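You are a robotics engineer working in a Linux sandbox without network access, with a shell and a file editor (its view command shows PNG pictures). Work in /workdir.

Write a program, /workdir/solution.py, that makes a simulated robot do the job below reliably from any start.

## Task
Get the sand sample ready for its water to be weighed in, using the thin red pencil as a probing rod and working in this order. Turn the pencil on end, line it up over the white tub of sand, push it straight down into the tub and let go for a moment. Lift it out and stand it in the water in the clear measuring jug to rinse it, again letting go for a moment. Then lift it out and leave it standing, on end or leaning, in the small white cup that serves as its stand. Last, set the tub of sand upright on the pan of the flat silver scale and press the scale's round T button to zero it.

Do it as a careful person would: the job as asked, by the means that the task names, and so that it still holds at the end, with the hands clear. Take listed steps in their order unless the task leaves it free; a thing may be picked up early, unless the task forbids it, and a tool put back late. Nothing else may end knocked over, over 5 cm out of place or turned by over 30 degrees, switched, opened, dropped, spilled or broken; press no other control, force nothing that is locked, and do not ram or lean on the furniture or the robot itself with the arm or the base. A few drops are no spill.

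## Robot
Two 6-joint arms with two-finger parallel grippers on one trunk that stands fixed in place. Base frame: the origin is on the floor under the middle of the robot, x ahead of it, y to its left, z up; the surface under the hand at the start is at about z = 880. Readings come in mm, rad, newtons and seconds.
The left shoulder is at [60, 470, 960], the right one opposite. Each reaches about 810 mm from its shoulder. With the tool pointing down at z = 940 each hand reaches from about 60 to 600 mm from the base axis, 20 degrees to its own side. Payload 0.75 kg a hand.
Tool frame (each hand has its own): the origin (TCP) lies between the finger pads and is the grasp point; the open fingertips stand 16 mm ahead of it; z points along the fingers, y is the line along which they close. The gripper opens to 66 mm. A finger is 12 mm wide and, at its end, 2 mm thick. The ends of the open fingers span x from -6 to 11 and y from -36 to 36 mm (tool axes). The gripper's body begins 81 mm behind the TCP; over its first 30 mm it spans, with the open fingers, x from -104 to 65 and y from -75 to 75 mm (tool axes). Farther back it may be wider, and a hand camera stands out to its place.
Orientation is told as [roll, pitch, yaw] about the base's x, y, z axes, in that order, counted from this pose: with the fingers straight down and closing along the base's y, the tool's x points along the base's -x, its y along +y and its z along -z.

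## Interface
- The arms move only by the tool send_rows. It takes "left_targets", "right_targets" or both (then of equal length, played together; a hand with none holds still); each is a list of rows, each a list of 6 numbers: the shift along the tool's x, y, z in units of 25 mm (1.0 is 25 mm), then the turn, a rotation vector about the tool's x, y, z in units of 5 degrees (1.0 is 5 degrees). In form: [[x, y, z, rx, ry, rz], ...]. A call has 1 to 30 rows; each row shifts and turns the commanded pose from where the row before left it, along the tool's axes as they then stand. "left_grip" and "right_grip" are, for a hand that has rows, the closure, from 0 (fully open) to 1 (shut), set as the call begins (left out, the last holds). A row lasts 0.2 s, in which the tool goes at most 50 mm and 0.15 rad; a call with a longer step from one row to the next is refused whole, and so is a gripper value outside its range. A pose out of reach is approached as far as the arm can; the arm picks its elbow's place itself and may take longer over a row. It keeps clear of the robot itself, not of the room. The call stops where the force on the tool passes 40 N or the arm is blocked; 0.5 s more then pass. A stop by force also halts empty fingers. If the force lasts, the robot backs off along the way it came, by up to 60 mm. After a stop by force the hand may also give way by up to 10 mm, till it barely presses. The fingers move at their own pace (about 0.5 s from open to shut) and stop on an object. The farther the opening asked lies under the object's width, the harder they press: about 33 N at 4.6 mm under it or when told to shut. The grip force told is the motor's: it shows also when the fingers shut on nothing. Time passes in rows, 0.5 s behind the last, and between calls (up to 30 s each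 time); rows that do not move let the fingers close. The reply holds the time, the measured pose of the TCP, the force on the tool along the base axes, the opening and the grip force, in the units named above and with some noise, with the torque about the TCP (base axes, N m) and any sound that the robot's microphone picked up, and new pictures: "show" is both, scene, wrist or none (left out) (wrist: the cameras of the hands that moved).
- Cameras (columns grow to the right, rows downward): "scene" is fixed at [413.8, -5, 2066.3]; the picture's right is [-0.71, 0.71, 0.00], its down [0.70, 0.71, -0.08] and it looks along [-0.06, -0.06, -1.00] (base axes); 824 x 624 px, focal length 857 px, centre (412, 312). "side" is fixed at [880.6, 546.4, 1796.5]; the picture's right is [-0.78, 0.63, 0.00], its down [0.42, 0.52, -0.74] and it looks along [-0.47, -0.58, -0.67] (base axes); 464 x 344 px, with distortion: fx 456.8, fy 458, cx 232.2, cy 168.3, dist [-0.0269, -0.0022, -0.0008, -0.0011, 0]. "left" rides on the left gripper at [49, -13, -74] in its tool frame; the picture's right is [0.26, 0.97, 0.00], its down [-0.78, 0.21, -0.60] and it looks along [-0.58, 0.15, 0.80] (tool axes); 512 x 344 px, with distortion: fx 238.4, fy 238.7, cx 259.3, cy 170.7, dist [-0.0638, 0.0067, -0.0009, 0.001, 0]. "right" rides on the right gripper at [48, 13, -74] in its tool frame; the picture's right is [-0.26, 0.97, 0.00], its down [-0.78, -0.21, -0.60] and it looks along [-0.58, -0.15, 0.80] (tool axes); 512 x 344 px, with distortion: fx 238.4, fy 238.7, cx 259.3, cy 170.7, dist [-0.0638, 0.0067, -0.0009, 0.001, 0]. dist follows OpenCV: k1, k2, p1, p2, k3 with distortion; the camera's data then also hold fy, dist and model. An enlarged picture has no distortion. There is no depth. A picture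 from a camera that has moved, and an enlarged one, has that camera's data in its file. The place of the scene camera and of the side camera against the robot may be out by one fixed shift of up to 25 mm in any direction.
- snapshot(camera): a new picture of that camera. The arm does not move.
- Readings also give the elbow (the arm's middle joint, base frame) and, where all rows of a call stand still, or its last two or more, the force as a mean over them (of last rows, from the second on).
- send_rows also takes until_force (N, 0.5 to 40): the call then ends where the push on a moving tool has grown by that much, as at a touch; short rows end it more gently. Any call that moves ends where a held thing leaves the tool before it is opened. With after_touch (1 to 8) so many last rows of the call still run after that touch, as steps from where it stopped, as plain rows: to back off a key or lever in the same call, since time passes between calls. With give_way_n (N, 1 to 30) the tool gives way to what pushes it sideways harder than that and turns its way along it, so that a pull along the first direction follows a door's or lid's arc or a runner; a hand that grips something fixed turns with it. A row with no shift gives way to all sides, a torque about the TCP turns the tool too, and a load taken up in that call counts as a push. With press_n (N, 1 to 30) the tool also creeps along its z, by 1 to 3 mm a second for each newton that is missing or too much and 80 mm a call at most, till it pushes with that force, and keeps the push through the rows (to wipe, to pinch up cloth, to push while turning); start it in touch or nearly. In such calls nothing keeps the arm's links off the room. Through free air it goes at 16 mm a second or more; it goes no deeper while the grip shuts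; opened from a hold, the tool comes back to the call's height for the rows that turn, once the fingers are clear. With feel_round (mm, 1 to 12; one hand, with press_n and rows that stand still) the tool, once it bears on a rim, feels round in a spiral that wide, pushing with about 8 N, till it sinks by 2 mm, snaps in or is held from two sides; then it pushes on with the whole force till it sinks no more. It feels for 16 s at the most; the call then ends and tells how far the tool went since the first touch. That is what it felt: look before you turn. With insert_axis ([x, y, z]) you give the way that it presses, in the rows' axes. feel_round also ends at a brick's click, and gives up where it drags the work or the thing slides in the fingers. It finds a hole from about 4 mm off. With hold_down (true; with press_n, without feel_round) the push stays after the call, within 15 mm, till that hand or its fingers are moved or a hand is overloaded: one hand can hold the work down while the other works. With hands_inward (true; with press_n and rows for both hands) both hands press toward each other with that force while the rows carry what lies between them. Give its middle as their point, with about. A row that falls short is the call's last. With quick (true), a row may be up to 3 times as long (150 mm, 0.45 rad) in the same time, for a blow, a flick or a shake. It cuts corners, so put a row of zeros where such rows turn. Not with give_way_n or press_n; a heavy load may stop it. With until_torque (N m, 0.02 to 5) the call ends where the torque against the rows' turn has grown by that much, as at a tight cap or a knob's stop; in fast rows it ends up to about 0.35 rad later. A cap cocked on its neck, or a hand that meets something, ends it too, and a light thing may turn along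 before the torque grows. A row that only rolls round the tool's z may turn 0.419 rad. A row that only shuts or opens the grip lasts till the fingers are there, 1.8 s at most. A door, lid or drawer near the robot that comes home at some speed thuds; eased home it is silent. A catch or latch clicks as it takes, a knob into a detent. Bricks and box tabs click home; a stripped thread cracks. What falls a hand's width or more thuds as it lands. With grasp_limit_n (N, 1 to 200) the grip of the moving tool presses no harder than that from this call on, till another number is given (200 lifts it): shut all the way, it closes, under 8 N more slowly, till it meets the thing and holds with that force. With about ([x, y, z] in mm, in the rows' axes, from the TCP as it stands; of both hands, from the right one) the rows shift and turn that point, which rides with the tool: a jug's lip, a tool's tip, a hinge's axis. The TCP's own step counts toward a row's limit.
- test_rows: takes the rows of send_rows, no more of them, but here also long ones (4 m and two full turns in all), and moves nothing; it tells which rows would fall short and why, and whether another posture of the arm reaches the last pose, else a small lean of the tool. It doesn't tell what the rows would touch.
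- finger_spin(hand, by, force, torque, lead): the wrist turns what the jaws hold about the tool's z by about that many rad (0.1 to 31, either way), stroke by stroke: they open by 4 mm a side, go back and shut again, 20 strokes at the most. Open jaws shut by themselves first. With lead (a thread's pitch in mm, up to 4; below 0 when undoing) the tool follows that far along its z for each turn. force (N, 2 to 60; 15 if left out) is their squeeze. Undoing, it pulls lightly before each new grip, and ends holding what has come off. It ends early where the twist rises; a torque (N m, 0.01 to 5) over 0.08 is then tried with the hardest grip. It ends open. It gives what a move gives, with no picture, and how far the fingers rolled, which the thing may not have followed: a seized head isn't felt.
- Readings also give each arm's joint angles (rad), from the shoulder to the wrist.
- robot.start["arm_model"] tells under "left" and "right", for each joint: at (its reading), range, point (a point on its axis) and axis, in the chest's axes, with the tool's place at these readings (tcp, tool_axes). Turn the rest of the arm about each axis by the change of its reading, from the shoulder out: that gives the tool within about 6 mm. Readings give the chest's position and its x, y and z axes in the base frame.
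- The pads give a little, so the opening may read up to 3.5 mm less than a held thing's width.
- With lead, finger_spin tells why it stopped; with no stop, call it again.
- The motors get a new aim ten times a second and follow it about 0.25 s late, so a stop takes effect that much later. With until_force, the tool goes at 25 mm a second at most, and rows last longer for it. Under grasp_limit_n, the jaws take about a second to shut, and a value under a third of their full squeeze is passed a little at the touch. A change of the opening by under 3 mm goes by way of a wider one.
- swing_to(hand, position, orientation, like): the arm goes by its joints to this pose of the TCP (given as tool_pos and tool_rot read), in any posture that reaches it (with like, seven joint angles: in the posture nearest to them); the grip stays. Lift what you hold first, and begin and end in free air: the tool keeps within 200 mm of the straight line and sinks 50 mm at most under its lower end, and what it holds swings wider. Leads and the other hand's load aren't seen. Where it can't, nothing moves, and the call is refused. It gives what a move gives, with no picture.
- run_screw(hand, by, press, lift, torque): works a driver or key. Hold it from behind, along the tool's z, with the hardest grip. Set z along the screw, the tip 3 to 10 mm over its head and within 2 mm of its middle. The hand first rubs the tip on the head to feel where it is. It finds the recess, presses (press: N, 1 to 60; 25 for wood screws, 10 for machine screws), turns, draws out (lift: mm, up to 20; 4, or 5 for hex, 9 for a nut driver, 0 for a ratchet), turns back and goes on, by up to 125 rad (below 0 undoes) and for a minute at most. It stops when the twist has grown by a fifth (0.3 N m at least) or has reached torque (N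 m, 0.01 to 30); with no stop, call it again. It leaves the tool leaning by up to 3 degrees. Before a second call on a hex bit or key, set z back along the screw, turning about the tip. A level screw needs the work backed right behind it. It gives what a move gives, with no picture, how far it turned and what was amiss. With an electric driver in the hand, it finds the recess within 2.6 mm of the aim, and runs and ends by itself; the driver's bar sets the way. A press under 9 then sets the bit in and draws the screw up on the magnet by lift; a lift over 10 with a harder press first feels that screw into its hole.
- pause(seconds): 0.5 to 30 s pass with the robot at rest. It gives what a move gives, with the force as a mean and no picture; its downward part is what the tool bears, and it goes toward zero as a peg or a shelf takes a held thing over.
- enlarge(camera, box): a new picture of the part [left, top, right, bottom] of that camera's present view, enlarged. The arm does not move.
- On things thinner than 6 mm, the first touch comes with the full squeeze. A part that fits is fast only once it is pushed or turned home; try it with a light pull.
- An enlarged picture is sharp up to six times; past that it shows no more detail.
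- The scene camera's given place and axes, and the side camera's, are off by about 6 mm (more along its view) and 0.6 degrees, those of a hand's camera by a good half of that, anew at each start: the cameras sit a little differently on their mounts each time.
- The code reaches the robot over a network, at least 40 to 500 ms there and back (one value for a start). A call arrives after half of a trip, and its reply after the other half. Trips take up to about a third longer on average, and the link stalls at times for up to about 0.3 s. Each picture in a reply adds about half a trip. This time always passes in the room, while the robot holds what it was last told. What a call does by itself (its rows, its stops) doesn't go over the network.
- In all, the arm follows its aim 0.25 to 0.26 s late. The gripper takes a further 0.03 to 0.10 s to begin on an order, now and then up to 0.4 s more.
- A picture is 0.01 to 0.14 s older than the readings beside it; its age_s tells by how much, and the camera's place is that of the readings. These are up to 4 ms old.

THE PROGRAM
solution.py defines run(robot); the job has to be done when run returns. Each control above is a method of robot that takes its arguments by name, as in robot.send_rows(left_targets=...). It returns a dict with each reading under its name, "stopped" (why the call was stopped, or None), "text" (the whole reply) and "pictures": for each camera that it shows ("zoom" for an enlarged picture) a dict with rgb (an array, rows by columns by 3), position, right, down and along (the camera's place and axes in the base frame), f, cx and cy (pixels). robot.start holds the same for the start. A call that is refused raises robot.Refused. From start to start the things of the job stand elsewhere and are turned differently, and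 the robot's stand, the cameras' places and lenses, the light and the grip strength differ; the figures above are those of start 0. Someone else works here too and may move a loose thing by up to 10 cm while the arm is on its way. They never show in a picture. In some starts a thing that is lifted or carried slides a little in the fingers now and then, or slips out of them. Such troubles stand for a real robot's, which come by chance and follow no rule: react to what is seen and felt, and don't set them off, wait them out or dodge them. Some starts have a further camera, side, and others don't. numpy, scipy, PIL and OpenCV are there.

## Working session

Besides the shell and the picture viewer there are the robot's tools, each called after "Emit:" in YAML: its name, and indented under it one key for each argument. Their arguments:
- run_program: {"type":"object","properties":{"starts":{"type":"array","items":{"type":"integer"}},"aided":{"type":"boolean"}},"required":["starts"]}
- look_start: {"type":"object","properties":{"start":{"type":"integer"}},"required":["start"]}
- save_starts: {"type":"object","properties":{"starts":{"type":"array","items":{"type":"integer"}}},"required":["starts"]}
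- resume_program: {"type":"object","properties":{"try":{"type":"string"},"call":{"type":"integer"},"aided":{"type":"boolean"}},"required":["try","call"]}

Start 0 reads:
clock: 0.0
left_tool_pos: [300.5, 469.9, 1158.4]
left_tool_rot: [0.003, 0.005, 0.002]
left_wrist_force: [-0.4, -0.1, 0.2]
left_wrist_torque: [0.02, -0.06, -0.02]
left_gripper_width: 66.1
left_grip_force: 0.0
left_joint angles: [0.003, -0.337, 0.0, 1.585, -0.003, 1.901, 0.002]
left_elbow: [17.0, 468.4, 1264.7]
right_tool_pos: [275.1, -223.3, 1212.5]
right_tool_rot: [-0.007, 0.005, 0.001]
right_wrist_force: [0.2, 0.5, 1.0]
right_wrist_torque: [-0.03, 0.02, 0.06]
right_gripper_width: 66.4
right_grip_force: 0.0
right_joint angles: [0.853, 0.044, 0.0, 0.984, 0.0, 2.124, 0.852]
right_elbow: [107.7, -415.7, 1255.4]
chest position: [0.0, -0.0, 960.1]
chest axes: [[1.0, 0.0, 0.0], [0.0, 1.0, 0.0], [0.0, 0.0, 1.0]]
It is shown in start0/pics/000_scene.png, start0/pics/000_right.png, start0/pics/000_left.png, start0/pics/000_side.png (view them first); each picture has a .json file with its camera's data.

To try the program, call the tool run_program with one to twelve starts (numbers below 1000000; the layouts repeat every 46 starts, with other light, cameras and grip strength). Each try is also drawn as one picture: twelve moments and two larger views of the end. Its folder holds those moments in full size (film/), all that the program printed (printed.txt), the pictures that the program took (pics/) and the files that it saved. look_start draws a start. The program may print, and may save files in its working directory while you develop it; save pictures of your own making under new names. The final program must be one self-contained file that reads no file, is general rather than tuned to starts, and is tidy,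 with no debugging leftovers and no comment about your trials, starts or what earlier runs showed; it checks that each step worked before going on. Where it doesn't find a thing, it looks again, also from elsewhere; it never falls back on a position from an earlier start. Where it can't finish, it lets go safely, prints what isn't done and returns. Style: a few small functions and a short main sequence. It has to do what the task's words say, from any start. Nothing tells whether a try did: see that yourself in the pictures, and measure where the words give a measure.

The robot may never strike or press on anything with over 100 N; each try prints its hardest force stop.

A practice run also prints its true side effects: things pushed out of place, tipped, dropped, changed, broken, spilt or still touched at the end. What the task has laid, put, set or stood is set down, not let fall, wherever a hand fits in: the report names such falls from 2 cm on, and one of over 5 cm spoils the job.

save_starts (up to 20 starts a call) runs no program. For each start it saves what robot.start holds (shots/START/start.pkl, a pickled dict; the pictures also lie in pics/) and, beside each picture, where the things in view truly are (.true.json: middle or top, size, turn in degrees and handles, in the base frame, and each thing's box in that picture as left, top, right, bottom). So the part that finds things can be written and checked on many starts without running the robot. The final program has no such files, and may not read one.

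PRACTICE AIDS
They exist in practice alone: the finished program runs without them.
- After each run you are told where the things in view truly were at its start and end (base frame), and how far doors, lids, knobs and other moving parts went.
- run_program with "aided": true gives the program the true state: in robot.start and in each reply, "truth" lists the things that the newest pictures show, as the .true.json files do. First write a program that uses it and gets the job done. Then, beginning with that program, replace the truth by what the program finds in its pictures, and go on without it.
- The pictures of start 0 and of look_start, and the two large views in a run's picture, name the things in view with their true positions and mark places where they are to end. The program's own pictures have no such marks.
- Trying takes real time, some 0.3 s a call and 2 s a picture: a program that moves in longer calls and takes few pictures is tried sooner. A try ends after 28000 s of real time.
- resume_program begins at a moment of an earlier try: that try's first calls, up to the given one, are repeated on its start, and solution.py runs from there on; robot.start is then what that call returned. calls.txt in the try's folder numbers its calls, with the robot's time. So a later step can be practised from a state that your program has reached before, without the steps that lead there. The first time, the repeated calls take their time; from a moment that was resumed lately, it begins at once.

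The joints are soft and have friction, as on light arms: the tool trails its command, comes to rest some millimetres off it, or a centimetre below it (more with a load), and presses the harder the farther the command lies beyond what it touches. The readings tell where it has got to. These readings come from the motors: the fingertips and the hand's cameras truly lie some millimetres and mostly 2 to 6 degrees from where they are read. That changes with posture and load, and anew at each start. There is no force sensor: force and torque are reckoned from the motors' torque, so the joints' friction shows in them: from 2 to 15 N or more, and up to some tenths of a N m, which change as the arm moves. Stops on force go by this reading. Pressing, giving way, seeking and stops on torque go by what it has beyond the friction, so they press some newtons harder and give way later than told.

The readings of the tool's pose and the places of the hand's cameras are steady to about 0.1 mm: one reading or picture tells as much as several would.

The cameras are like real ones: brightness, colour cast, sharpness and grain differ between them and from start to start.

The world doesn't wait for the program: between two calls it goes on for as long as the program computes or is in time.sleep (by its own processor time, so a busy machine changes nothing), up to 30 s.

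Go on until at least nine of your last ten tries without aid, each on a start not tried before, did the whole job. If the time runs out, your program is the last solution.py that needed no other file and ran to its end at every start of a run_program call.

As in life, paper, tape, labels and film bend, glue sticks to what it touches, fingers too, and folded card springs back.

```bash
cd /workdir; ls -laR . | head -60; cat start0/pics/*.json; nproc; free -g; python3 -c "import cv2, scipy, numpy; print(cv2.__version__, scipy.__version__, numpy.__version__)"; pip list 2>/dev/null
```

```text
.:
total 16
drwxr-xr-x  4 agent agent 4096 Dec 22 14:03 .
drwxr-xr-x 22 root  root  4096 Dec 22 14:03 ..
drwxr-xr-x  2 agent agent 4096 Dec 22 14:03 pics
drwxr-xr-x  3 agent agent 4096 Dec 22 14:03 start0

./pics:
total 8
drwxr-xr-x 2 agent agent 4096 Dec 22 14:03 .
drwxr-xr-x 4 agent agent 4096 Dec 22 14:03 ..

./start0:
total 12
drwxr-xr-x 3 agent agent 4096 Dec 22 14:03 .
drwxr-xr-x 4 agent agent 4096 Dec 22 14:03 ..
drwxr-xr-x 2 agent agent 4096 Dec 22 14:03 pics

./start0/pics:
total 1400
drwxr-xr-x 2 agent agent   4096 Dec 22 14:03 .
drwxr-xr-x 3 agent agent   4096 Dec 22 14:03 ..
-rw-r--r-- 1 agent agent    273 Jan  1  1970 000_left.json
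-rw-r--r-- 1 agent agent 240603 Jan  1  1970 000_left.png
-rw-r--r-- 1 agent agent    276 Jan  1  1970 000_right.json
-rw-r--r-- 1 agent agent 246068 Jan  1  1970 000_right.png
-rw-r--r-- 1 agent agent    194 Jan  1  1970 000_scene.json
-rw-r--r-- 1 agent agent 676665 Jan  1  1970 000_scene.png
-rw-r--r-- 1 agent agent    275 Jan  1  1970 000_side.json
-rw-r--r-- 1 agent agent 234586 Jan  1  1970 000_side.png
{"position": [252.7, 456.9, 1231.8], "right": [-0.2558, 0.9667, 0.0037], "down": [0.7795, 0.2039, 0.5925], "along": [0.572, 0.1544, -0.8056], "f": 238.4, "cx": 259.3, "cy": 170.7, "fy": 238.7, "dist": [-0.0638, 0.0067, -0.0009, 0.001, 0], "model": "radial", "age_s": 0.036}{"position": [227.1, -210.9, 1286.4], "right": [0.2556, 0.9667, -0.0085], "down": [0.7796, -0.2009, 0.5932], "along": [0.5717, -0.1583, -0.805], "f": 238.4, "cx": 259.3, "cy": 170.7, "fy": 238.7, "dist": [-0.0638, 0.0067, -0.0009, 0.001, 0], "model": "radial", "age_s": 0.027}{"position": [413.8, -5.0, 2066.3], "right": [-0.7089, 0.7053, 0.0], "down": [0.7029, 0.7065, -0.082], "along": [-0.0578, -0.0581, -0.9966], "f": 857.2, "cx": 412.0, "cy": 312.0, "age_s": 0.026}{"position": [880.6, 546.4, 1796.5], "right": [-0.7777, 0.6286, 0.0], "down": [0.4207, 0.5205, -0.743], "along": [-0.467, -0.5778, -0.6693], "f": 456.8, "cx": 232.2, "cy": 168.3, "fy": 458.0, "dist": [-0.0269, -0.0022, -0.0008, -0.0011, 0], "model": "radial", "age_s": 0.019}2
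               total        used        free      shared  buff/cache   available
Mem:               3           0           3           0           0           3
Swap:              0           0           0
4.12.0 1.16.1 2.3.5
```

View /workdir/start0/pics/000_scene.png

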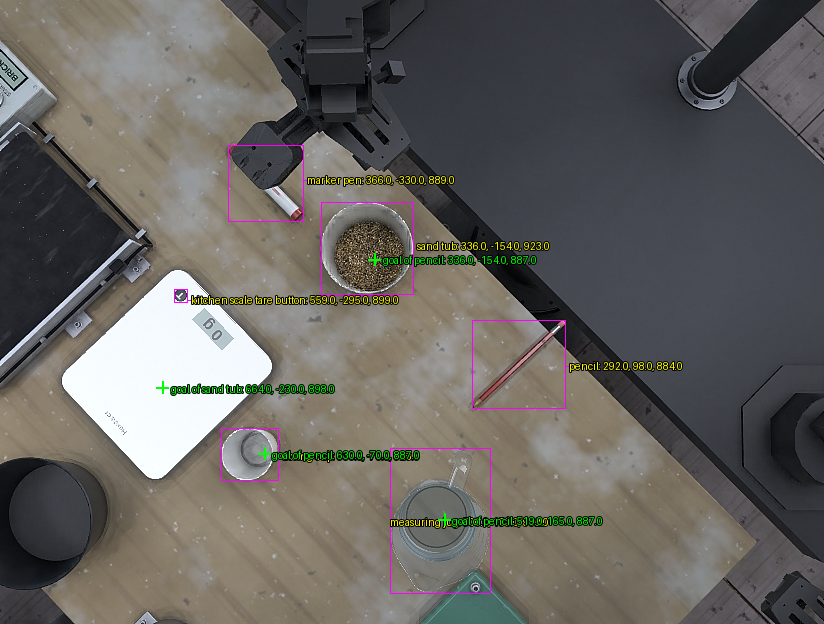

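View /workdir/start0/pics/000_right.png

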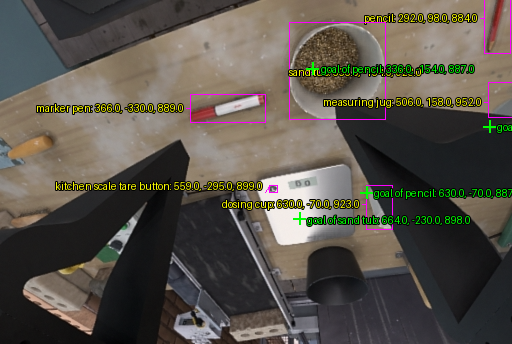

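View /workdir/start0/pics/000_left.png

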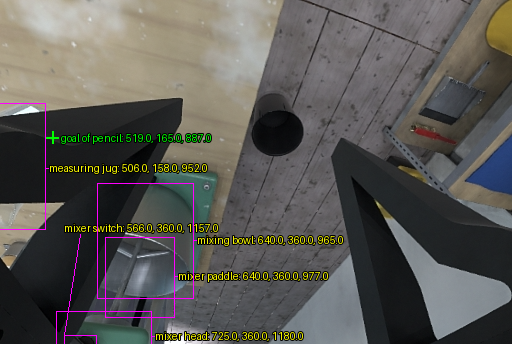

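View /workdir/start0/pics/000_side.png

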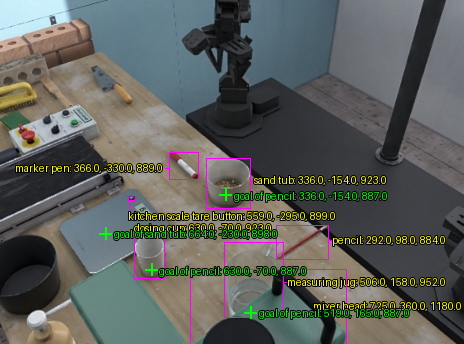

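Emit:
save_starts:
  starts: [0,1,2,3,4,5,6,7,8,9,10,11,12,13,14,15,16,17,18,19]

```text
shots/0: start.pkl, pics/000_scene.true.json, pics/000_right.true.json, pics/000_left.true.json, pics/000_side.true.json
shots/1: start.pkl, pics/000_scene.true.json, pics/000_right.true.json, pics/000_left.true.json, pics/000_side.true.json
shots/2: start.pkl, pics/000_scene.true.json, pics/000_right.true.json, pics/000_left.true.json, pics/000_side.true.json
shots/3: start.pkl, pics/000_scene.true.json, pics/000_right.true.json, pics/000_left.true.json, pics/000_side.true.json
shots/4: start.pkl, pics/000_scene.true.json, pics/000_right.true.json, pics/000_left.true.json, pics/000_side.true.json
shots/5: start.pkl, pics/000_scene.true.json, pics/000_right.true.json, pics/000_left.true.json, pics/000_side.true.json
shots/6: start.pkl, pics/000_scene.true.json, pics/000_right.true.json, pics/000_left.true.json, pics/000_side.true.json
shots/7: start.pkl, pics/000_scene.true.json, pics/000_right.true.json, pics/000_left.true.json, pics/000_side.true.json
shots/8: start.pkl, pics/000_scene.true.json, pics/000_right.true.json, pics/000_left.true.json, pics/000_side.true.json
shots/9: start.pkl, pics/000_scene.true.json, pics/000_right.true.json, pics/000_left.true.json, pics/000_side.true.json
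shots/10: start.pkl, pics/000_scene.true.json, pics/000_right.true.json, pics/000_left.true.json, pics/000_side.true.json
shots/11: start.pkl, pics/000_scene.true.json, pics/000_right.true.json, pics/000_left.true.json, pics/000_side.true.json
shots/12: start.pkl, pics/000_scene.true.json, pics/000_right.true.json, pics/000_left.true.json, pics/000_side.true.json
shots/13: start.pkl, pics/000_scene.true.json, pics/000_right.true.json, pics/000_left.true.json, pics/000_side.true.json
shots/14: start.pkl, pics/000_scene.true.json, pics/000_right.true.json, pics/000_left.true.json, pics/000_side.true.json
shots/15: start.pkl, pics/000_scene.true.json, pics/000_right.true.json, pics/000_left.true.json, pics/000_side.true.json
shots/16: start.pkl, pics/000_scene.true.json, pics/000_right.true.json, pics/000_left.true.json, pics/000_side.true.json
shots/17: start.pkl, pics/000_scene.true.json, pics/000_right.true.json, pics/000_left.true.json, pics/000_side.true.json
shots/18: start.pkl, pics/000_scene.true.json, pics/000_right.true.json, pics/000_left.true.json, pics/000_side.true.json
shots/19: start.pkl, pics/000_scene.true.json, pics/000_right.true.json, pics/000_left.true.json, pics/000_side.true.json
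```

```bash
cd /workdir; ls shots/0 shots/0/pics; cat shots/0/pics/000_scene.true.json; echo; cat shots/0/pics/000_left.true.json; python3 -c "
import pickle
d=pickle.load(open('shots/0/start.pkl','rb'))
for k,v in d.items():
    if k=='pictures':
        for c,p in v.items(): print(c,{a:(b if a!='rgb' else b.shape) for a,b in p.items()})
    else: print(k,':',v)
"
```

```text
shots/0:
pics
start.pkl

shots/0/pics:
000_left.json
000_left.png
000_left.true.json
000_right.json
000_right.png
000_right.true.json
000_scene.json
000_scene.png
000_scene.true.json
000_side.json
000_side.png
000_side.true.json
{"time_s": 0.0, "things": [{"name": "pencil", "centre": [292.0, 98.0, 884.0], "size": [172.0, 8.0, 8.0], "yaw": -2.0, "tilt": 9, "foot_top_z": [879.0, 888.0], "box": [472, 320, 565, 408]}, {"name": "sand tub", "centre": [336.0, -154.0, 923.0], "size": [120.0, 117.0, 85.0], "yaw": -163.0, "tilt": 0, "foot_top_z": [880.0, 965.0], "box": [321, 202, 413, 294]}, {"name": "measuring jug", "centre": [506.0, 158.0, 952.0], "size": [173.0, 120.0, 145.0], "yaw": -153.0, "tilt": 0, "foot_top_z": [880.0, 1025.0], "handles": [[434.0, 122.0, 960.0]], "box": [390, 448, 490, 593]}, {"name": "dosing cup", "centre": [630.0, -70.0, 923.0], "size": [66.0, 64.0, 85.0], "yaw": 71.0, "tilt": 0, "foot_top_z": [880.0, 965.0], "box": [221, 428, 278, 480]}, {"name": "kitchen scale pan", "top": [664.0, -230.0, 898.0], "size": [176.0, 150.0], "yaw": -90.0}, {"name": "kitchen scale tare button", "centre": [559.0, -295.0, 899.0], "handles": [[559.0, -295.0, 901.0]], "moves": "slides", "axis": [0.0, 0.0, -1.0], "now": -0.0, "shut_open": [0.0, 2.0], "box": [174, 289, 187, 302]}, {"name": "mixer switch", "centre": [566.0, 360.0, 1157.0], "handles": [[561.0, 360.0, 1157.0]], "moves": "turns", "axis": [1.0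, 0.0, 0.0], "pivot": [575.0, 360.0, 1157.0], "now": -60.0, "shut_open": [-60.0, 60.0]}, {"name": "marker pen", "centre": [366.0, -330.0, 889.0], "size": [135.0, 20.0, 18.0], "yaw": -90.0, "tilt": 0, "foot_top_z": [880.0, 898.0], "box": [228, 145, 303, 221]}, {"name": "mixer paddle", "centre": [640.0, 360.0, 977.0], "moves": "turns", "axis": [0.0, 0.0, 1.0], "pivot": [640.0, 360.0, 1080.0], "now": -0.0, "shut_open": [0.0, 360.0]}, {"name": "mixing bowl", "centre": [640.0, 360.0, 965.0], "size": [188.0, 183.0, 125.0], "yaw": -90.0, "tilt": 0, "foot_top_z": [902.0, 1027.0]}, {"name": "mixer head", "centre": [725.0, 360.0, 1180.0], "handles": [[610.0, 360.0, 1275.0]], "moves": "slides", "axis": [0.0, 0.0, 1.0], "now": 0.0, "shut_open": [0.0, 170.0]}]}
{"time_s": 0.0, "things": [{"name": "pencil", "centre": [292.0, 98.0, 884.0], "size": [172.0, 8.0, 8.0], "yaw": -2.0, "tilt": 9, "foot_top_z": [879.0, 888.0]}, {"name": "sand tub", "centre": [336.0, -154.0, 923.0], "size": [120.0, 117.0, 85.0], "yaw": -163.0, "tilt": 0, "foot_top_z": [880.0, 965.0]}, {"name": "measuring jug", "centre": [506.0, 158.0, 952.0], "size": [173.0, 120.0, 145.0], "yaw": -153.0, "tilt": 0, "foot_top_z": [880.0, 1025.0], "handles": [[434.0, 122.0, 960.0]], "box": [-9, 103, 45, 229]}, {"name": "dosing cup", "centre": [630.0, -70.0, 923.0], "size": [66.0, 64.0, 85.0], "yaw": 71.0, "tilt": 0, "foot_top_z": [880.0, 965.0]}, {"name": "kitchen scale pan", "top": [664.0, -230.0, 898.0], "size": [176.0, 150.0], "yaw": -90.0}, {"name": "kitchen scale tare button", "centre": [559.0, -295.0, 899.0], "handles": [[559.0, -295.0, 901.0]], "moves": "slides", "axis": [0.0, 0.0, -1.0], "now": -0.0, "shut_open": [0.0, 2.0]}, {"name": "mixer switch", "centre": [566.0, 360.0, 1157.0], "handles": [[561.0, 360.0, 1157.0]], "moves":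 "turns", "axis": [1.0, 0.0, 0.0], "pivot": [575.0, 360.0, 1157.0], "now": -60.0, "shut_open": [-60.0, 60.0], "box": [64, 335, 96, 355]}, {"name": "marker pen", "centre": [366.0, -330.0, 889.0], "size": [135.0, 20.0, 18.0], "yaw": -90.0, "tilt": 0, "foot_top_z": [880.0, 898.0]}, {"name": "mixer paddle", "centre": [640.0, 360.0, 977.0], "moves": "turns", "axis": [0.0, 0.0, 1.0], "pivot": [640.0, 360.0, 1080.0], "now": -0.0, "shut_open": [0.0, 360.0], "box": [105, 237, 174, 317]}, {"name": "mixing bowl", "centre": [640.0, 360.0, 965.0], "size": [188.0, 183.0, 125.0], "yaw": -90.0, "tilt": 0, "foot_top_z": [902.0, 1027.0], "box": [97, 183, 193, 298]}, {"name": "mixer head", "centre": [725.0, 360.0, 1180.0], "handles": [[610.0, 360.0, 1275.0]], "moves": "slides", "axis": [0.0, 0.0, 1.0], "now": 0.0, "shut_open": [0.0, 170.0], "box": [56, 311, 151, 359]}]}stopped : None
text : clock: 0.0
left_tool_pos: [300.5, 469.9, 1158.4]
left_tool_rot: [0.003, 0.005, 0.002]
left_wrist_force: [-0.4, -0.1, 0.2]
left_wrist_torque: [0.02, -0.06, -0.02]
left_gripper_width: 66.1
left_grip_force: 0.0
left_joint angles: [0.003, -0.337, 0.0, 1.585, -0.003, 1.901, 0.002]
left_elbow: [17.0, 468.4, 1264.7]
right_tool_pos: [275.1, -223.3, 1212.5]
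right_tool_rot: [-0.007, 0.005, 0.001]
right_wrist_force: [0.2, 0.5, 1.0]
right_wrist_torque: [-0.03, 0.02, 0.06]
right_gripper_width: 66.4
right_grip_force: 0.0
right_joint angles: [0.853, 0.044, 0.0, 0.984, 0.0, 2.124, 0.852]
right_elbow: [107.7, -415.7, 1255.4]
chest position: [0.0, -0.0, 960.1]
chest axes: [[1.0, 0.0, 0.0], [0.0, 1.0, 0.0], [0.0, 0.0, 1.0]]
clock : 0.0
left_tool_pos : [300.5, 469.9, 1158.4]
left_tool_rot : [0.003, 0.005, 0.002]
left_wrist_force : [-0.4, -0.1, 0.2]
left_wrist_torque : [0.02, -0.06, -0.02]
left_gripper_width : 66.1
left_grip_force : 0.0
left_joint angles : [0.003, -0.337, 0.0, 1.585, -0.003, 1.901, 0.002]
left_elbow : [17.0, 468.4, 1264.7]
right_tool_pos : [275.1, -223.3, 1212.5]
right_tool_rot : [-0.007, 0.005, 0.001]
right_wrist_force : [0.2, 0.5, 1.0]
right_wrist_torque : [-0.03, 0.02, 0.06]
right_gripper_width : 66.4
right_grip_force : 0.0
right_joint angles : [0.853, 0.044, 0.0, 0.984, 0.0, 2.124, 0.852]
right_elbow : [107.7, -415.7, 1255.4]
chest position : [0.0, -0.0, 960.1]
chest axes : [[1.0, 0.0, 0.0], [0.0, 1.0, 0.0], [0.0, 0.0, 1.0]]
scene {'position': array([ 413.8,   -5. , 2066.3]), 'right': array([-0.7089,  0.7053,  0.    ]), 'down': array([ 0.7029,  0.7065, -0.082 ]), 'along': array([-0.0578, -0.0581, -0.9966]), 'f': 857.2, 'cx': 412.0, 'cy': 312.0, 'age_s': 0.026, 'rgb': (624, 824, 3)}
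right {'position': array([ 227.1, -210.9, 1286.4]), 'right': array([ 0.2556,  0.9667, -0.0085]), 'down': array([ 0.7796, -0.2009,  0.5932]), 'along': array([ 0.5717, -0.1583, -0.805 ]), 'f': 238.4, 'cx': 259.3, 'cy': 170.7, 'fy': 238.7, 'dist': array([-0.0638,  0.0067, -0.0009,  0.001 ,  0.    ]), 'model': 'radial', 'age_s': 0.027, 'rgb': (344, 512, 3)}
left {'position': array([ 252.7,  456.9, 1231.8]), 'right': array([-0.2558,  0.9667,  0.0037]), 'down': array([0.7795, 0.2039, 0.5925]), 'along': array([ 0.572 ,  0.1544, -0.8056]), 'f': 238.4, 'cx': 259.3, 'cy': 170.7, 'fy': 238.7, 'dist': array([-0.0638,  0.0067, -0.0009,  0.001 ,  0.    ]), 'model': 'radial', 'age_s': 0.036, 'rgb': (344, 512, 3)}
side {'position': array([ 880.6,  546.4, 1796.5]), 'right': array([-0.7777,  0.6286,  0.    ]), 'down': array([ 0.4207,  0.5205, -0.743 ]), 'along': array([-0.467 , -0.5778, -0.6693]), 'f': 456.8, 'cx': 232.2, 'cy': 168.3, 'fy': 458.0, 'dist': array([-0.0269, -0.0022, -0.0008, -0.0011,  0.    ]), 'model': 'radial', 'age_s': 0.019, 'rgb': (344, 464, 3)}
arm_model : {'left': {'at': [0.00332, -0.33615, 0.0, 1.58406, -0.00297, 1.90014, 0.00244], 'range': [[-3.05433, 3.05433], [-1.81514, 1.22173], [0.0, 0.0], [0.03491, 3.10669], [-3.05433, 3.05433], [-1.8326, 2.19911], [-3.05433, 3.05433]], 'point': [[60.0, 470.0, -48.1], [60.0, 470.0, 0.0], [60.0, 470.0, 0.0], [17.2, 470.1, 302.9], [206.9, 469.5, 366.3], [301.7, 469.2, 398.1], [301.1, 469.5, 293.3]], 'axis': [[0.0, 0.0, -1.0], [0.0032, 1.0, 0.0], [0.0, 0.0, 0.0], [0.0032, 1.0, 0.0], [-0.9483, 0.0031, -0.3174], [0.0023, 1.0, 0.0029], [0.0064, -0.0029, 1.0]], 'slides': [False, False, False, False, False, False, False], 'tcp': [300.5, 469.8, 198.3], 'tool_axes': [[-1.0, -0.0009, 0.0056], [-0.0009, 1.0, 0.0029], [-0.0056, 0.0029, -1.0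]]}, 'right': {'at': [0.85329, 0.04276, 0.0, 0.98471, 0.00087, 2.12354, 0.85137], 'range': [[-3.05433, 3.05433], [-1.81514, 1.22173], [0.0, 0.0], [0.03491, 3.10669], [-3.05433, 3.05433], [-1.8326, 2.19911], [-3.05433, 3.05433]], 'point': [[60.0, -470.0, -48.0], [60.0, -470.0, 0.0], [60.0, -470.0, 0.0], [107.6, -415.5, 297.2], [220.1, -286.5, 400.6], [276.4, -222.0, 452.3], [275.7, -222.7, 347.5]], 'axis': [[0.0, 0.0, 1.0], [-0.7535, 0.6575, 0.0], [0.0, 0.0, 0.0], [-0.7535, 0.6575, 0.0], [0.5628, 0.645, 0.517], [-0.7537, 0.6572, 0.0007], [-0.0067, -0.0066, -1.0]], 'slides': [False, False, False, False, False, False, False], 'tcp': [275.1, -223.3, 252.5], 'tool_axes': [[-1.0, -0.0015, 0.0059], [-0.0016, 1.0, -0.0066], [-0.0059, -0.0066, -1.0]]}}
```

Emit:
save_starts:
  starts: [20,21,22,23,24,25,26,27,28,29,30,31,32,33,34,35,36,37,38,39]

```text
shots/20: start.pkl, pics/000_scene.true.json, pics/000_right.true.json, pics/000_left.true.json, pics/000_side.true.json
shots/21: start.pkl, pics/000_scene.true.json, pics/000_right.true.json, pics/000_left.true.json, pics/000_side.true.json
shots/22: start.pkl, pics/000_scene.true.json, pics/000_right.true.json, pics/000_left.true.json, pics/000_side.true.json
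shots/23: start.pkl, pics/000_scene.true.json, pics/000_right.true.json, pics/000_left.true.json, pics/000_side.true.json
shots/24: start.pkl, pics/000_scene.true.json, pics/000_right.true.json, pics/000_left.true.json, pics/000_side.true.json
shots/25: start.pkl, pics/000_scene.true.json, pics/000_right.true.json, pics/000_left.true.json, pics/000_side.true.json
shots/26: start.pkl, pics/000_scene.true.json, pics/000_right.true.json, pics/000_left.true.json, pics/000_side.true.json
shots/27: start.pkl, pics/000_scene.true.json, pics/000_right.true.json, pics/000_left.true.json, pics/000_side.true.json
shots/28: start.pkl, pics/000_scene.true.json, pics/000_right.true.json, pics/000_left.true.json, pics/000_side.true.json
shots/29: start.pkl, pics/000_scene.true.json, pics/000_right.true.json, pics/000_left.true.json, pics/000_side.true.json
shots/30: start.pkl, pics/000_scene.true.json, pics/000_right.true.json, pics/000_left.true.json, pics/000_side.true.json
shots/31: start.pkl, pics/000_scene.true.json, pics/000_right.true.json, pics/000_left.true.json, pics/000_side.true.json
shots/32: start.pkl, pics/000_scene.true.json, pics/000_right.true.json, pics/000_left.true.json, pics/000_side.true.json
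shots/33: start.pkl, pics/000_scene.true.json, pics/000_right.true.json, pics/000_left.true.json, pics/000_side.true.json
shots/34: start.pkl, pics/000_scene.true.json, pics/000_right.true.json, pics/000_left.true.json, pics/000_side.true.json
shots/35: start.pkl, pics/000_scene.true.json, pics/000_right.true.json, pics/000_left.true.json, pics/000_side.true.json
shots/36: start.pkl, pics/000_scene.true.json, pics/000_right.true.json, pics/000_left.true.json, pics/000_side.true.json
shots/37: start.pkl, pics/000_scene.true.json, pics/000_right.true.json, pics/000_left.true.json, pics/000_side.true.json
shots/38: start.pkl, pics/000_scene.true.json, pics/000_right.true.json, pics/000_left.true.json, pics/000_side.true.json
shots/39: start.pkl, pics/000_scene.true.json, pics/000_right.true.json, pics/000_left.true.json, pics/000_side.true.json
```

Emit:
save_starts:
  starts: [40,41,42,43,44,45,46,47,48,49,50,51,52,53,54,55,56,57,58,59]

```text
shots/40: start.pkl, pics/000_scene.true.json, pics/000_right.true.json, pics/000_left.true.json, pics/000_side.true.json
shots/41: start.pkl, pics/000_scene.true.json, pics/000_right.true.json, pics/000_left.true.json, pics/000_side.true.json
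shots/42: start.pkl, pics/000_scene.true.json, pics/000_right.true.json, pics/000_left.true.json, pics/000_side.true.json
shots/43: start.pkl, pics/000_scene.true.json, pics/000_right.true.json, pics/000_left.true.json, pics/000_side.true.json
shots/44: start.pkl, pics/000_scene.true.json, pics/000_right.true.json, pics/000_left.true.json, pics/000_side.true.json
shots/45: start.pkl, pics/000_scene.true.json, pics/000_right.true.json, pics/000_left.true.json, pics/000_side.true.json
shots/46: start.pkl, pics/000_scene.true.json, pics/000_right.true.json, pics/000_left.true.json, pics/000_side.true.json
shots/47: start.pkl, pics/000_scene.true.json, pics/000_right.true.json, pics/000_left.true.json, pics/000_side.true.json
shots/48: start.pkl, pics/000_scene.true.json, pics/000_right.true.json, pics/000_left.true.json, pics/000_side.true.json
shots/49: start.pkl, pics/000_scene.true.json, pics/000_right.true.json, pics/000_left.true.json, pics/000_side.true.json
shots/50: start.pkl, pics/000_scene.true.json, pics/000_right.true.json, pics/000_left.true.json, pics/000_side.true.json
shots/51: start.pkl, pics/000_scene.true.json, pics/000_right.true.json, pics/000_left.true.json, pics/000_side.true.json
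shots/52: start.pkl, pics/000_scene.true.json, pics/000_right.true.json, pics/000_left.true.json, pics/000_side.true.json
shots/53: start.pkl, pics/000_scene.true.json, pics/000_right.true.json, pics/000_left.true.json, pics/000_side.true.json
shots/54: start.pkl, pics/000_scene.true.json, pics/000_right.true.json, pics/000_left.true.json, pics/000_side.true.json
shots/55: start.pkl, pics/000_scene.true.json, pics/000_right.true.json, pics/000_left.true.json, pics/000_side.true.json
shots/56: start.pkl, pics/000_scene.true.json, pics/000_right.true.json, pics/000_left.true.json, pics/000_side.true.json
shots/57: start.pkl, pics/000_scene.true.json, pics/000_right.true.json, pics/000_left.true.json, pics/000_side.true.json
shots/58: start.pkl, pics/000_scene.true.json, pics/000_right.true.json, pics/000_left.true.json, pics/000_side.true.json
shots/59: start.pkl, pics/000_scene.true.json, pics/000_right.true.json, pics/000_left.true.json, pics/000_side.true.json
```

```bash
cd /workdir; mkdir -p dev; cat > dev/lst.py <<'E'
import pickle,json,glob,os
import numpy as np
for s in range(60):
    if not os.path.exists(f'shots/{s}'): continue
    d=pickle.load(open(f'shots/{s}/start.pkl','rb'))
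    t={x['name']:x for x in json.load(open(f'shots/{s}/pics/000_scene.true.json'))['things']}
    def f(n):
        if n not in t: return '--'
        x=t[n]; c=x.get('centre',x.get('top'))
        return '%4d %4d %3d y%4d'%(c[0],c[1],c[2],x.get('yaw',0))
    print(s,'P',f('pencil'),'|T',f('sand tub'),'|J',f('measuring jug'),'|C',f('dosing cup'),'|S',f('kitchen scale pan'),'|B',f('kitchen scale tare button')[:9],'|M',f('marker pen'),'|X',f('mixing bowl')[:9], 'side' in d['pictures'])
E
python3 dev/lst.py
```

```text
0 P  292   98 884 y  -2 |T  336 -154 923 y-163 |J  506  158 952 y-153 |C  630  -70 923 y  71 |S  664 -230 898 y -90 |B  559 -295 |M  366 -330 889 y -90 |X  640  360 True
1 P  401  220 884 y  76 |T  422  -81 923 y -57 |J  615  214 952 y  -4 |C  565   56 923 y  68 |S  678 -147 898 y -90 |B  573 -212 |M  380 -247 889 y -90 |X  690  410 True
2 P  241   87 884 y  96 |T  330  -50 923 y -90 |J  580  221 952 y  31 |C  514   67 923 y -96 |S  538 -130 898 y -90 |B  433 -195 |M  240 -230 889 y -90 |X  640  460 True
3 P  317  217 884 y -85 |T  320  -28 923 y   3 |J  583  249 952 y-166 |C  535   27 923 y-102 |S  556 -130 898 y -90 |B  451 -195 |M  258 -230 889 y -90 |X  640  460 True
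4 P  332   13 884 y-107 |T  449   10 923 y 171 |J  608  216 952 y-175 |C  578   62 923 y-179 |S  647 -180 898 y -90 |B  542 -245 |M  349 -280 889 y -90 |X  690  410 True
5 P  312  153 884 y-101 |T  340 -101 923 y-109 |J  569  200 952 y-163 |C  451   30 923 y -90 |S  589 -180 898 y -90 |B  484 -245 |M  291 -280 889 y -90 |X  690  410 True
6 P  425  145 884 y -44 |T  446  -11 923 y-110 |J  570  290 952 y-179 |C  674   99 923 y  16 |S  678  -83 898 y -90 |B  573 -148 |M  380 -183 889 y -90 |X -- True
7 P  318  260 884 y-122 |T  356  105 923 y-171 |J  613  278 952 y-168 |C  614  112 923 y 133 |S  643  -80 898 y -90 |B  538 -145 |M  345 -180 889 y -90 |X  690  510 True
8 P  391  273 884 y-137 |T  293  -39 923 y -91 |J  610  144 952 y-123 |C  441   80 923 y -90 |S  579 -130 898 y -90 |B  474 -195 |M  281 -230 889 y -90 |X  640  460 True
9 P  468  108 884 y 173 |T  287   -8 923 y  58 |J  693  214 952 y -19 |C  513  219 923 y-155 |S  628  -81 898 y -90 |B  523 -146 |M  330 -181 889 y -90 |X -- True
10 P  332  189 884 y 136 |T  328  -89 923 y 100 |J  621  137 952 y-114 |C  455   30 923 y -90 |S  593 -180 898 y -90 |B  488 -245 |M  295 -280 889 y -90 |X  690  410 True
11 P  294  156 884 y-156 |T  320  -60 923 y -97 |J  557  249 952 y -35 |C  516   44 923 y  31 |S  577 -130 898 y -90 |B  472 -195 |M  279 -230 889 y -90 |X  640  460 True
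12 P  339   -9 884 y  24 |T  417 -129 923 y  93 |J  660  163 952 y 174 |C  488   16 923 y -75 |S  667 -180 898 y -90 |B  562 -245 |M  369 -280 889 y -90 |X  640  410 True
13 P  300  233 884 y  35 |T  410  -47 923 y -89 |J  543  234 952 y -14 |C  587   96 923 y 118 |S  628  -96 898 y -90 |B  523 -161 |M  330 -196 889 y -90 |X  640  460 True
14 P  309   19 884 y -70 |T  341 -152 923 y-164 |J  621  176 952 y   7 |C  607  -26 923 y-102 |S  628 -216 898 y -90 |B  523 -281 |M  330 -316 889 y -90 |X  640  410 True
15 P  294  217 884 y  72 |T  289   -8 923 y -29 |J  526  213 952 y -63 |C  489   22 923 y-104 |S  572 -130 898 y -90 |B  467 -195 |M  274 -230 889 y -90 |X  640  460 True
16 P  344  105 884 y  41 |T  334  -44 923 y  89 |J  523  247 952 y  88 |C  508   41 923 y 104 |S  549 -130 898 y -90 |B  444 -195 |M  251 -230 889 y -90 |X  640  460 True
17 P  313  100 884 y   6 |T  311  -50 923 y  73 |J  571  261 952 y 168 |C  526   83 923 y -16 |S  597 -130 898 y -90 |B  492 -195 |M  299 -230 889 y -90 |X  640  460 True
18 P  287   71 884 y-135 |T  322 -101 923 y-154 |J  606  235 952 y-160 |C  490   48 923 y -90 |S  628 -162 898 y -90 |B  523 -227 |M  330 -262 889 y -90 |X  640  460 True
19 P  318  208 884 y -12 |T  393   18 923 y -52 |J  651  318 952 y-180 |C  501  186 923 y -58 |S  674  -80 898 y -90 |B  569 -145 |M  376 -180 889 y -90 |X  640  510 True
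20 P  331  108 884 y  71 |T  351  -98 923 y 145 |J  543  203 952 y-143 |C  452   30 923 y -90 |S  590 -180 898 y -90 |B  485 -245 |M  292 -280 889 y -90 |X  690  410 True
21 P  424  182 884 y 160 |T  364 -118 923 y  26 |J  657  137 952 y-106 |C  575  -17 923 y 158 |S  628 -192 898 y -90 |B  523 -257 |M  330 -292 889 y -90 |X  640  360 True
22 P  366  250 884 y  97 |T  456  -62 923 y 164 |J  695  179 952 y-179 |C  637   52 923 y 103 |S  678 -138 898 y -90 |B  573 -203 |M  380 -238 889 y -90 |X  690  410 True
23 P  275  329 884 y  72 |T  316   33 923 y  16 |J  617  267 952 y-176 |C  563  126 923 y  89 |S  628  -39 898 y -90 |B  523 -104 |M  330 -139 889 y -90 |X  640  510 True
24 P  385   75 884 y 165 |T  303  -67 923 y 128 |J  700  168 952 y  -3 |C  536  107 923 y  34 |S  628 -155 898 y -90 |B  523 -220 |M  330 -255 889 y -90 |X  640  460 True
25 P  295  211 884 y 139 |T  306 -107 923 y  -2 |J  578  203 952 y-153 |C  537   48 923 y 121 |S  595 -180 898 y -90 |B  490 -245 |M  297 -280 889 y -90 |X  640  410 True
26 P  383  186 884 y  69 |T  392  -69 923 y  92 |J  683  214 952 y  42 |C  521   80 923 y -90 |S  659 -130 898 y -90 |B  554 -195 |M  361 -230 889 y -90 |X -- True
27 P  332  113 884 y-117 |T  365  -55 923 y-180 |J  576  151 952 y  -3 |C  545   29 923 y-162 |S  594 -130 898 y -90 |B  489 -195 |M  296 -230 889 y -90 |X  640  460 True
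28 P  315  191 884 y  92 |T  419   25 923 y -36 |J  684  170 952 y -63 |C  538  167 923 y -78 |S  678  -92 898 y -90 |B  573 -157 |M  380 -192 889 y -90 |X  690  460 True
29 P  324  209 884 y -77 |T  391  -66 923 y -95 |J  636  222 952 y -88 |C  584   48 923 y-125 |S  607 -130 898 y -90 |B  502 -195 |M  309 -230 889 y -90 |X  690  460 True
30 P  292   27 884 y 157 |T  346 -183 923 y  -4 |J  487   98 952 y-179 |C  639  -62 923 y 134 |S  664 -230 898 y -90 |B  559 -295 |M  366 -330 889 y -90 |X  640  360 True
31 P  308  242 884 y 120 |T  355  -35 923 y -97 |J  588  203 952 y-124 |C  498   41 923 y 170 |S  566 -130 898 y -90 |B  461 -195 |M  268 -230 889 y -90 |X  640  460 True
32 P  310  161 884 y -88 |T  330  -76 923 y  90 |J  565  223 952 y-109 |C  508   34 923 y  88 |S  543 -130 898 y -90 |B  438 -195 |M  245 -230 889 y -90 |X  640  460 True
33 P  368  183 884 y  88 |T  373 -108 923 y  -5 |J  538  201 952 y 104 |C  634    8 923 y  14 |S  626 -180 898 y -90 |B  521 -245 |M  328 -280 889 y -90 |X  690  410 True
34 P  321  102 884 y  61 |T  323 -115 923 y 115 |J  604  121 952 y  43 |C  450   30 923 y -90 |S  588 -180 898 y -90 |B  483 -245 |M  290 -280 889 y -90 |X  640  410 True
35 P  371  163 884 y -96 |T  300 -109 923 y -25 |J  583  133 952 y  88 |C  612  -41 923 y -92 |S  628 -188 898 y -90 |B  523 -253 |M  330 -288 889 y -90 |X  640  360 True
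36 P  334  253 884 y-121 |T  330  -20 923 y   0 |J  538  232 952 y 144 |C  515   61 923 y 156 |S  565 -130 898 y -90 |B  460 -195 |M  267 -230 889 y -90 |X  640  460 True
37 P  387  273 884 y   9 |T  337  -45 923 y  12 |J  580  228 952 y -77 |C  581   51 923 y  46 |S  597 -130 898 y -90 |B  492 -195 |M  299 -230 889 y -90 |X  690  460 True
38 P  406    7 884 y-109 |T  450 -169 923 y -69 |J  705  134 952 y-114 |C  638  -23 923 y  81 |S  680 -230 898 y -90 |B  575 -295 |M  382 -330 889 y -90 |X  640  360 True
39 P  301   91 884 y-101 |T  331 -117 923 y-168 |J  597  172 952 y-165 |C  566   -1 923 y -49 |S  571 -180 898 y -90 |B  466 -245 |M  273 -280 889 y -90 |X  640  410 True
40 P  299  197 884 y -61 |T  418  -15 923 y-141 |J  561  280 952 y -47 |C  576   74 923 y 161 |S  666  -80 898 y -90 |B  561 -145 |M  368 -180 889 y -90 |X -- True
41 P  418  267 884 y-129 |T  465  -18 923 y 103 |J  634  265 952 y  -1 |C  499  113 923 y-166 |S  687  -80 898 y -90 |B  582 -145 |M  389 -180 889 y -90 |X  640  510 True
42 P  276  216 884 y-111 |T  312  -79 923 y  -3 |J  582  229 952 y   4 |C  492   16 923 y   1 |S  574 -180 898 y -90 |B  469 -245 |M  276 -280 889 y -90 |X  640  410 True
43 P  369  100 884 y-167 |T  403  -70 923 y 105 |J  558  178 952 y  68 |C  564   14 923 y -11 |S  628 -180 898 y -90 |B  523 -245 |M  330 -280 889 y -90 |X  690  410 True
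44 P  301  170 884 y  87 |T  339  -76 923 y-175 |J  568  259 952 y  88 |C  606   69 923 y 103 |S  631 -130 898 y -90 |B  526 -195 |M  333 -230 889 y -90 |X  690  460 True
45 P  418  218 884 y  77 |T  346    6 923 y 122 |J  639   73 952 y -90 |C  496   30 923 y -90 |S  634 -180 898 y -90 |B  529 -245 |M  336 -280 889 y -90 |X  690  410 True
46 P  292   98 884 y  -2 |T  336 -154 923 y-163 |J  506  158 952 y-153 |C  630  -70 923 y  71 |S  664 -230 898 y -90 |B  559 -295 |M  366 -330 889 y -90 |X  640  360 True
47 P  401  220 884 y  76 |T  422  -81 923 y -57 |J  615  214 952 y  -4 |C  565   56 923 y  68 |S  678 -147 898 y -90 |B  573 -212 |M  380 -247 889 y -90 |X  690  410 True
48 P  241   87 884 y  96 |T  330  -50 923 y -90 |J  580  221 952 y  31 |C  514   67 923 y -96 |S  538 -130 898 y -90 |B  433 -195 |M  240 -230 889 y -90 |X  640  460 True
49 P  317  217 884 y -85 |T  320  -28 923 y   3 |J  583  249 952 y-166 |C  535   27 923 y-102 |S  556 -130 898 y -90 |B  451 -195 |M  258 -230 889 y -90 |X  640  460 True
50 P  332   13 884 y-107 |T  449   10 923 y 171 |J  608  216 952 y-175 |C  578   62 923 y-179 |S  647 -180 898 y -90 |B  542 -245 |M  349 -280 889 y -90 |X  690  410 True
51 P  312  153 884 y-101 |T  340 -101 923 y-109 |J  569  200 952 y-163 |C  451   30 923 y -90 |S  589 -180 898 y -90 |B  484 -245 |M  291 -280 889 y -90 |X  690  410 True
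52 P  425  145 884 y -44 |T  446  -11 923 y-110 |J  570  290 952 y-179 |C  674   99 923 y  16 |S  678  -83 898 y -90 |B  573 -148 |M  380 -183 889 y -90 |X  690  460 True
53 P  318  260 884 y-122 |T  356  105 923 y-171 |J  613  278 952 y-168 |C  614  112 923 y 133 |S  643  -80 898 y -90 |B  538 -145 |M  345 -180 889 y -90 |X -- True
54 P  391  273 884 y-137 |T  293  -39 923 y -91 |J  610  144 952 y-123 |C  441   80 923 y -90 |S  579 -130 898 y -90 |B  474 -195 |M  281 -230 889 y -90 |X  640  460 True
55 P  468  108 884 y 173 |T  287   -8 923 y  58 |J  693  214 952 y -19 |C  513  219 923 y-155 |S  628  -81 898 y -90 |B  523 -146 |M  330 -181 889 y -90 |X  640  460 True
56 P  332  189 884 y 136 |T  328  -89 923 y 100 |J  621  137 952 y-114 |C  455   30 923 y -90 |S  593 -180 898 y -90 |B  488 -245 |M  295 -280 889 y -90 |X  690  410 True
57 P  294  156 884 y-156 |T  320  -60 923 y -97 |J  557  249 952 y -35 |C  516   44 923 y  31 |S  577 -130 898 y -90 |B  472 -195 |M  279 -230 889 y -90 |X  640  460 True
58 P  339   -9 884 y  24 |T  417 -129 923 y  93 |J  660  163 952 y 174 |C  488   16 923 y -75 |S  667 -180 898 y -90 |B  562 -245 |M  369 -280 889 y -90 |X  640  410 True
59 P  300  233 884 y  35 |T  410  -47 923 y -89 |J  543  234 952 y -14 |C  587   96 923 y 118 |S  628  -96 898 y -90 |B  523 -161 |M  330 -196 889 y -90 |X  640  460 True
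```

```bash
cd /workdir; cat > dev/mont.py <<'E'
import pickle,sys,cv2,numpy as np
cam=sys.argv[1]; ss=list(map(int,sys.argv[3:])); 
ims=[]
for s in ss:
    d=pickle.load(open(f'shots/{s}/start.pkl','rb'))
    im=d['pictures'][cam]['rgb'][:,:,::-1].copy()
    im=cv2.resize(im,(618,468),interpolation=cv2.INTER_AREA)
    cv2.putText(im,str(s),(5,25),0,0.8,(0,255,255),2)
    ims.append(im)
while len(ims)%3: ims.append(ims[0]*0)
cv2.imwrite(sys.argv[2],np.vstack([np.hstack(ims[i:i+3]) for i in range(0,len(ims),3)]))
E
python3 dev/mont.py scene dev/m1.png 1 2 3 4 5 6 7 8 9;  python3 dev/mont.py scene dev/m2.png 10 11 12 13 14 15 16 17 18
python3 - <<'E'
import pickle,json,numpy as np
for s in range(0,60,1):
    d=pickle.load(open(f'shots/{s}/start.pkl','rb'))
    p=d['pictures']['scene']; q=d['pictures'].get('side')
    t={x['name']:x for x in json.load(open(f'shots/{s}/pics/000_scene.true.json'))['things']}
    if s<24: print(s,p['position'],p['along'].round(2),p['f'],p['rgb'].shape,'|',q['position'],'|',d['left_tool_pos'],d['right_tool_pos'],d['chest position'][2],[t[n]['size'] for n in ('pencil','sand tub','measuring jug','dosing cup')] if s<3 else '')
S=set()
for s in range(60):
    t={x['name']:x for x in json.load(open(f'shots/{s}/pics/000_scene.true.json'))['things']}
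    S.add(str([t[n]['size'] for n in ('pencil','sand tub','measuring jug','dosing cup','kitchen scale pan')]+[t['pencil']['foot_top_z']]))
print(S)
E
```

```text
0 [ 413.8   -5.  2066.3] [-0.06 -0.06 -1.  ] 857.2 (624, 824, 3) | [ 880.6  546.4 1796.5] | [300.5, 469.9, 1158.4] [275.1, -223.3, 1212.5] 960.1 [[172.0, 8.0, 8.0], [120.0, 117.0, 85.0], [173.0, 120.0, 145.0], [66.0, 64.0, 85.0]]
1 [ 425.4   74.4 2005.1] [-0.01 -0.06 -1.  ] 857.2 (624, 824, 3) | [ 660.1 -772.1 1541.6] | [300.1, 470.1, 1157.8] [300.4, -469.8, 1158.7] 960.0 [[172.0, 8.0, 8.0], [120.0, 117.0, 85.0], [173.0, 120.0, 145.0], [66.0, 64.0, 85.0]]
2 [ 253.9  -58.3 1979.5] [ 0.1   0.1  -0.99] 803.7 (624, 824, 3) | [ 422.6  509.9 1822. ] | [300.4, 469.9, 1157.7] [300.7, -470.6, 1158.1] 959.8 [[172.0, 8.0, 8.0], [120.0, 117.0, 85.0], [173.0, 120.0, 145.0], [66.0, 64.0, 85.0]]
3 [ 730.2  -52.2 1917.1] [-0.41  0.04 -0.91] 628.3 (624, 824, 3) | [ 109.   543.6 1760.3] | [300.1, 469.8, 1158.0] [300.7, -469.7, 1158.7] 959.9 
4 [ 151.4   66.  1957.6] [ 0.24 -0.06 -0.97] 800.4 (624, 824, 3) | [ 626.4 -586.7 1742.5] | [300.4, 470.3, 1157.7] [300.7, -470.0, 1158.9] 959.9 
5 [ 358.6  155.7 1975.3] [-0.03 -0.15 -0.99] 817.7 (624, 824, 3) | [ 915.4 -386.8 1686.7] | [300.1, 470.0, 1158.2] [300.4, -469.9, 1158.0] 960.1 
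6 [ 711.7  -86.9 1918.5] [-0.3   0.01 -0.95] 709.7 (624, 824, 3) | [1182.8 -249.5 1530.9] | [300.1, 190.0, 1211.5] [300.5, -470.1, 1158.3] 960.2 
7 [ 695.6   78.8 1941.2] [-0.32 -0.04 -0.95] 615.1 (624, 824, 3) | [ 864.7 -623.3 1550.5] | [300.1, 469.7, 1158.0] [300.6, -469.7, 1157.8] 960.2 
8 [  76.8   51.9 1937.8] [ 0.25  0.07 -0.97] 716.2 (624, 824, 3) | [  90.6 -542.3 1750. ] | [300.3, 470.4, 1157.9] [300.1, -469.8, 1158.3] 960.0 
9 [ 575.2 -301.5 1905.7] [-0.18  0.34 -0.93] 739.4 (624, 824, 3) | [1152.7 -225.2 1508.6] | [247.2, 152.2, 1211.9] [300.6, -470.4, 1158.3] 960.1 
10 [ 589.4   -2.5 1973.4] [-0.24  0.   -0.97] 622.1 (624, 824, 3) | [  33.6  511.7 1744.6] | [300.2, 469.6, 1158.8] [300.1, -470.1, 1158.9] 960.0 
11 [ 165.3   30.  1966.2] [ 0.17  0.02 -0.99] 765.5 (624, 824, 3) | [ 875.6 -104.6 1813.1] | [300.4, 469.9, 1158.3] [300.6, -470.5, 1158.3] 960.1 
12 [ 649.4 -159.4 1955.9] [-0.25  0.03 -0.97] 693.1 (624, 824, 3) | [ 439.1  534.  1826. ] | [300.4, 469.7, 1158.1] [300.4, -470.5, 1158.3] 960.0 
13 [ 635.7  -15.  1952.3] [-0.28  0.01 -0.96] 616.9 (624, 824, 3) | [ 767.9 -975.8 1764.3] | [300.5, 469.9, 1157.6] [300.7, -470.5, 1158.2] 960.0 
14 [ 345.9 -129.4 1980.4] [ 0.02  0.13 -0.99] 857.2 (624, 824, 3) | [-316.3 -466.8 2011.5] | [300.7, 469.6, 1158.0] [300.4, -469.9, 1158.0] 959.9 
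15 [  29.8   98.9 1924.7] [ 0.31  0.04 -0.95] 791.3 (624, 824, 3) | [ 859.   107.3 1815.5] | [300.6, 469.9, 1158.1] [300.5, -470.4, 1158.2] 960.1 
16 [ 292.4   62.8 1982.6] [ 0.07 -0.03 -1.  ] 818.8 (624, 824, 3) | [-146.4  533.9 1606.9] | [300.6, 470.2, 1158.0] [300.6, -469.7, 1158.1] 959.9 
17 [ 599.1   48.7 1957.2] [-0.27 -0.03 -0.96] 616.6 (624, 824, 3) | [ 188.7 -535.  1790.3] | [300.1, 469.9, 1157.9] [300.5, -470.0, 1158.2] 959.9 
18 [  82.5   39.9 1939.9] [ 0.27  0.08 -0.96] 702.5 (624, 824, 3) | [ 709.   584.2 1687.2] | [300.2, 470.4, 1158.5] [300.7, -470.2, 1158.3] 959.9 
19 [ 590.4   -7.3 1977. ] [-0.15 -0.05 -0.99] 624.6 (624, 824, 3) | [1188.5 -107.8 1535.9] | [300.6, 469.8, 1158.3] [300.4, -470.5, 1158.2] 960.1 
20 [ 438.3  -55.7 1985.9] [-0.06  0.05 -1.  ] 690.7 (624, 824, 3) | [ 869.5  282.6 1784.8] | [300.5, 470.1, 1157.8] [300.7, -469.5, 1157.9] 960.0 
21 [  99.8   19.2 1951. ] [ 0.28  0.07 -0.96] 743.6 (624, 824, 3) | [1032.3 -543.1 2011.1] | [300.5, 469.5, 1158.0] [300.2, -188.7, 1211.4] 960.0 
22 [ 686.   -62.7 1974.1] [-0.27  0.02 -0.96] 605.5 (624, 824, 3) | [ 742.  -630.7 1688.9] | [300.9, 470.2, 1158.0] [300.7, -470.2, 1158.2] 960.0 
23 [  58.4  113.1 1925.2] [ 0.32  0.05 -0.95] 729.1 (624, 824, 3) | [ 961.    90.4 1758.1] | [300.4, 470.5, 1158.6] [300.6, -470.7, 1158.2] 959.9 
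{'[[172.0, 8.0, 8.0], [120.0, 117.0, 85.0], [173.0, 120.0, 145.0], [66.0, 64.0, 85.0], [176.0, 150.0], [880.0, 888.0]]', '[[172.0, 8.0, 8.0], [120.0, 117.0, 85.0], [173.0, 120.0, 145.0], [66.0, 64.0, 85.0], [176.0, 150.0], [879.0, 888.0]]'}
```

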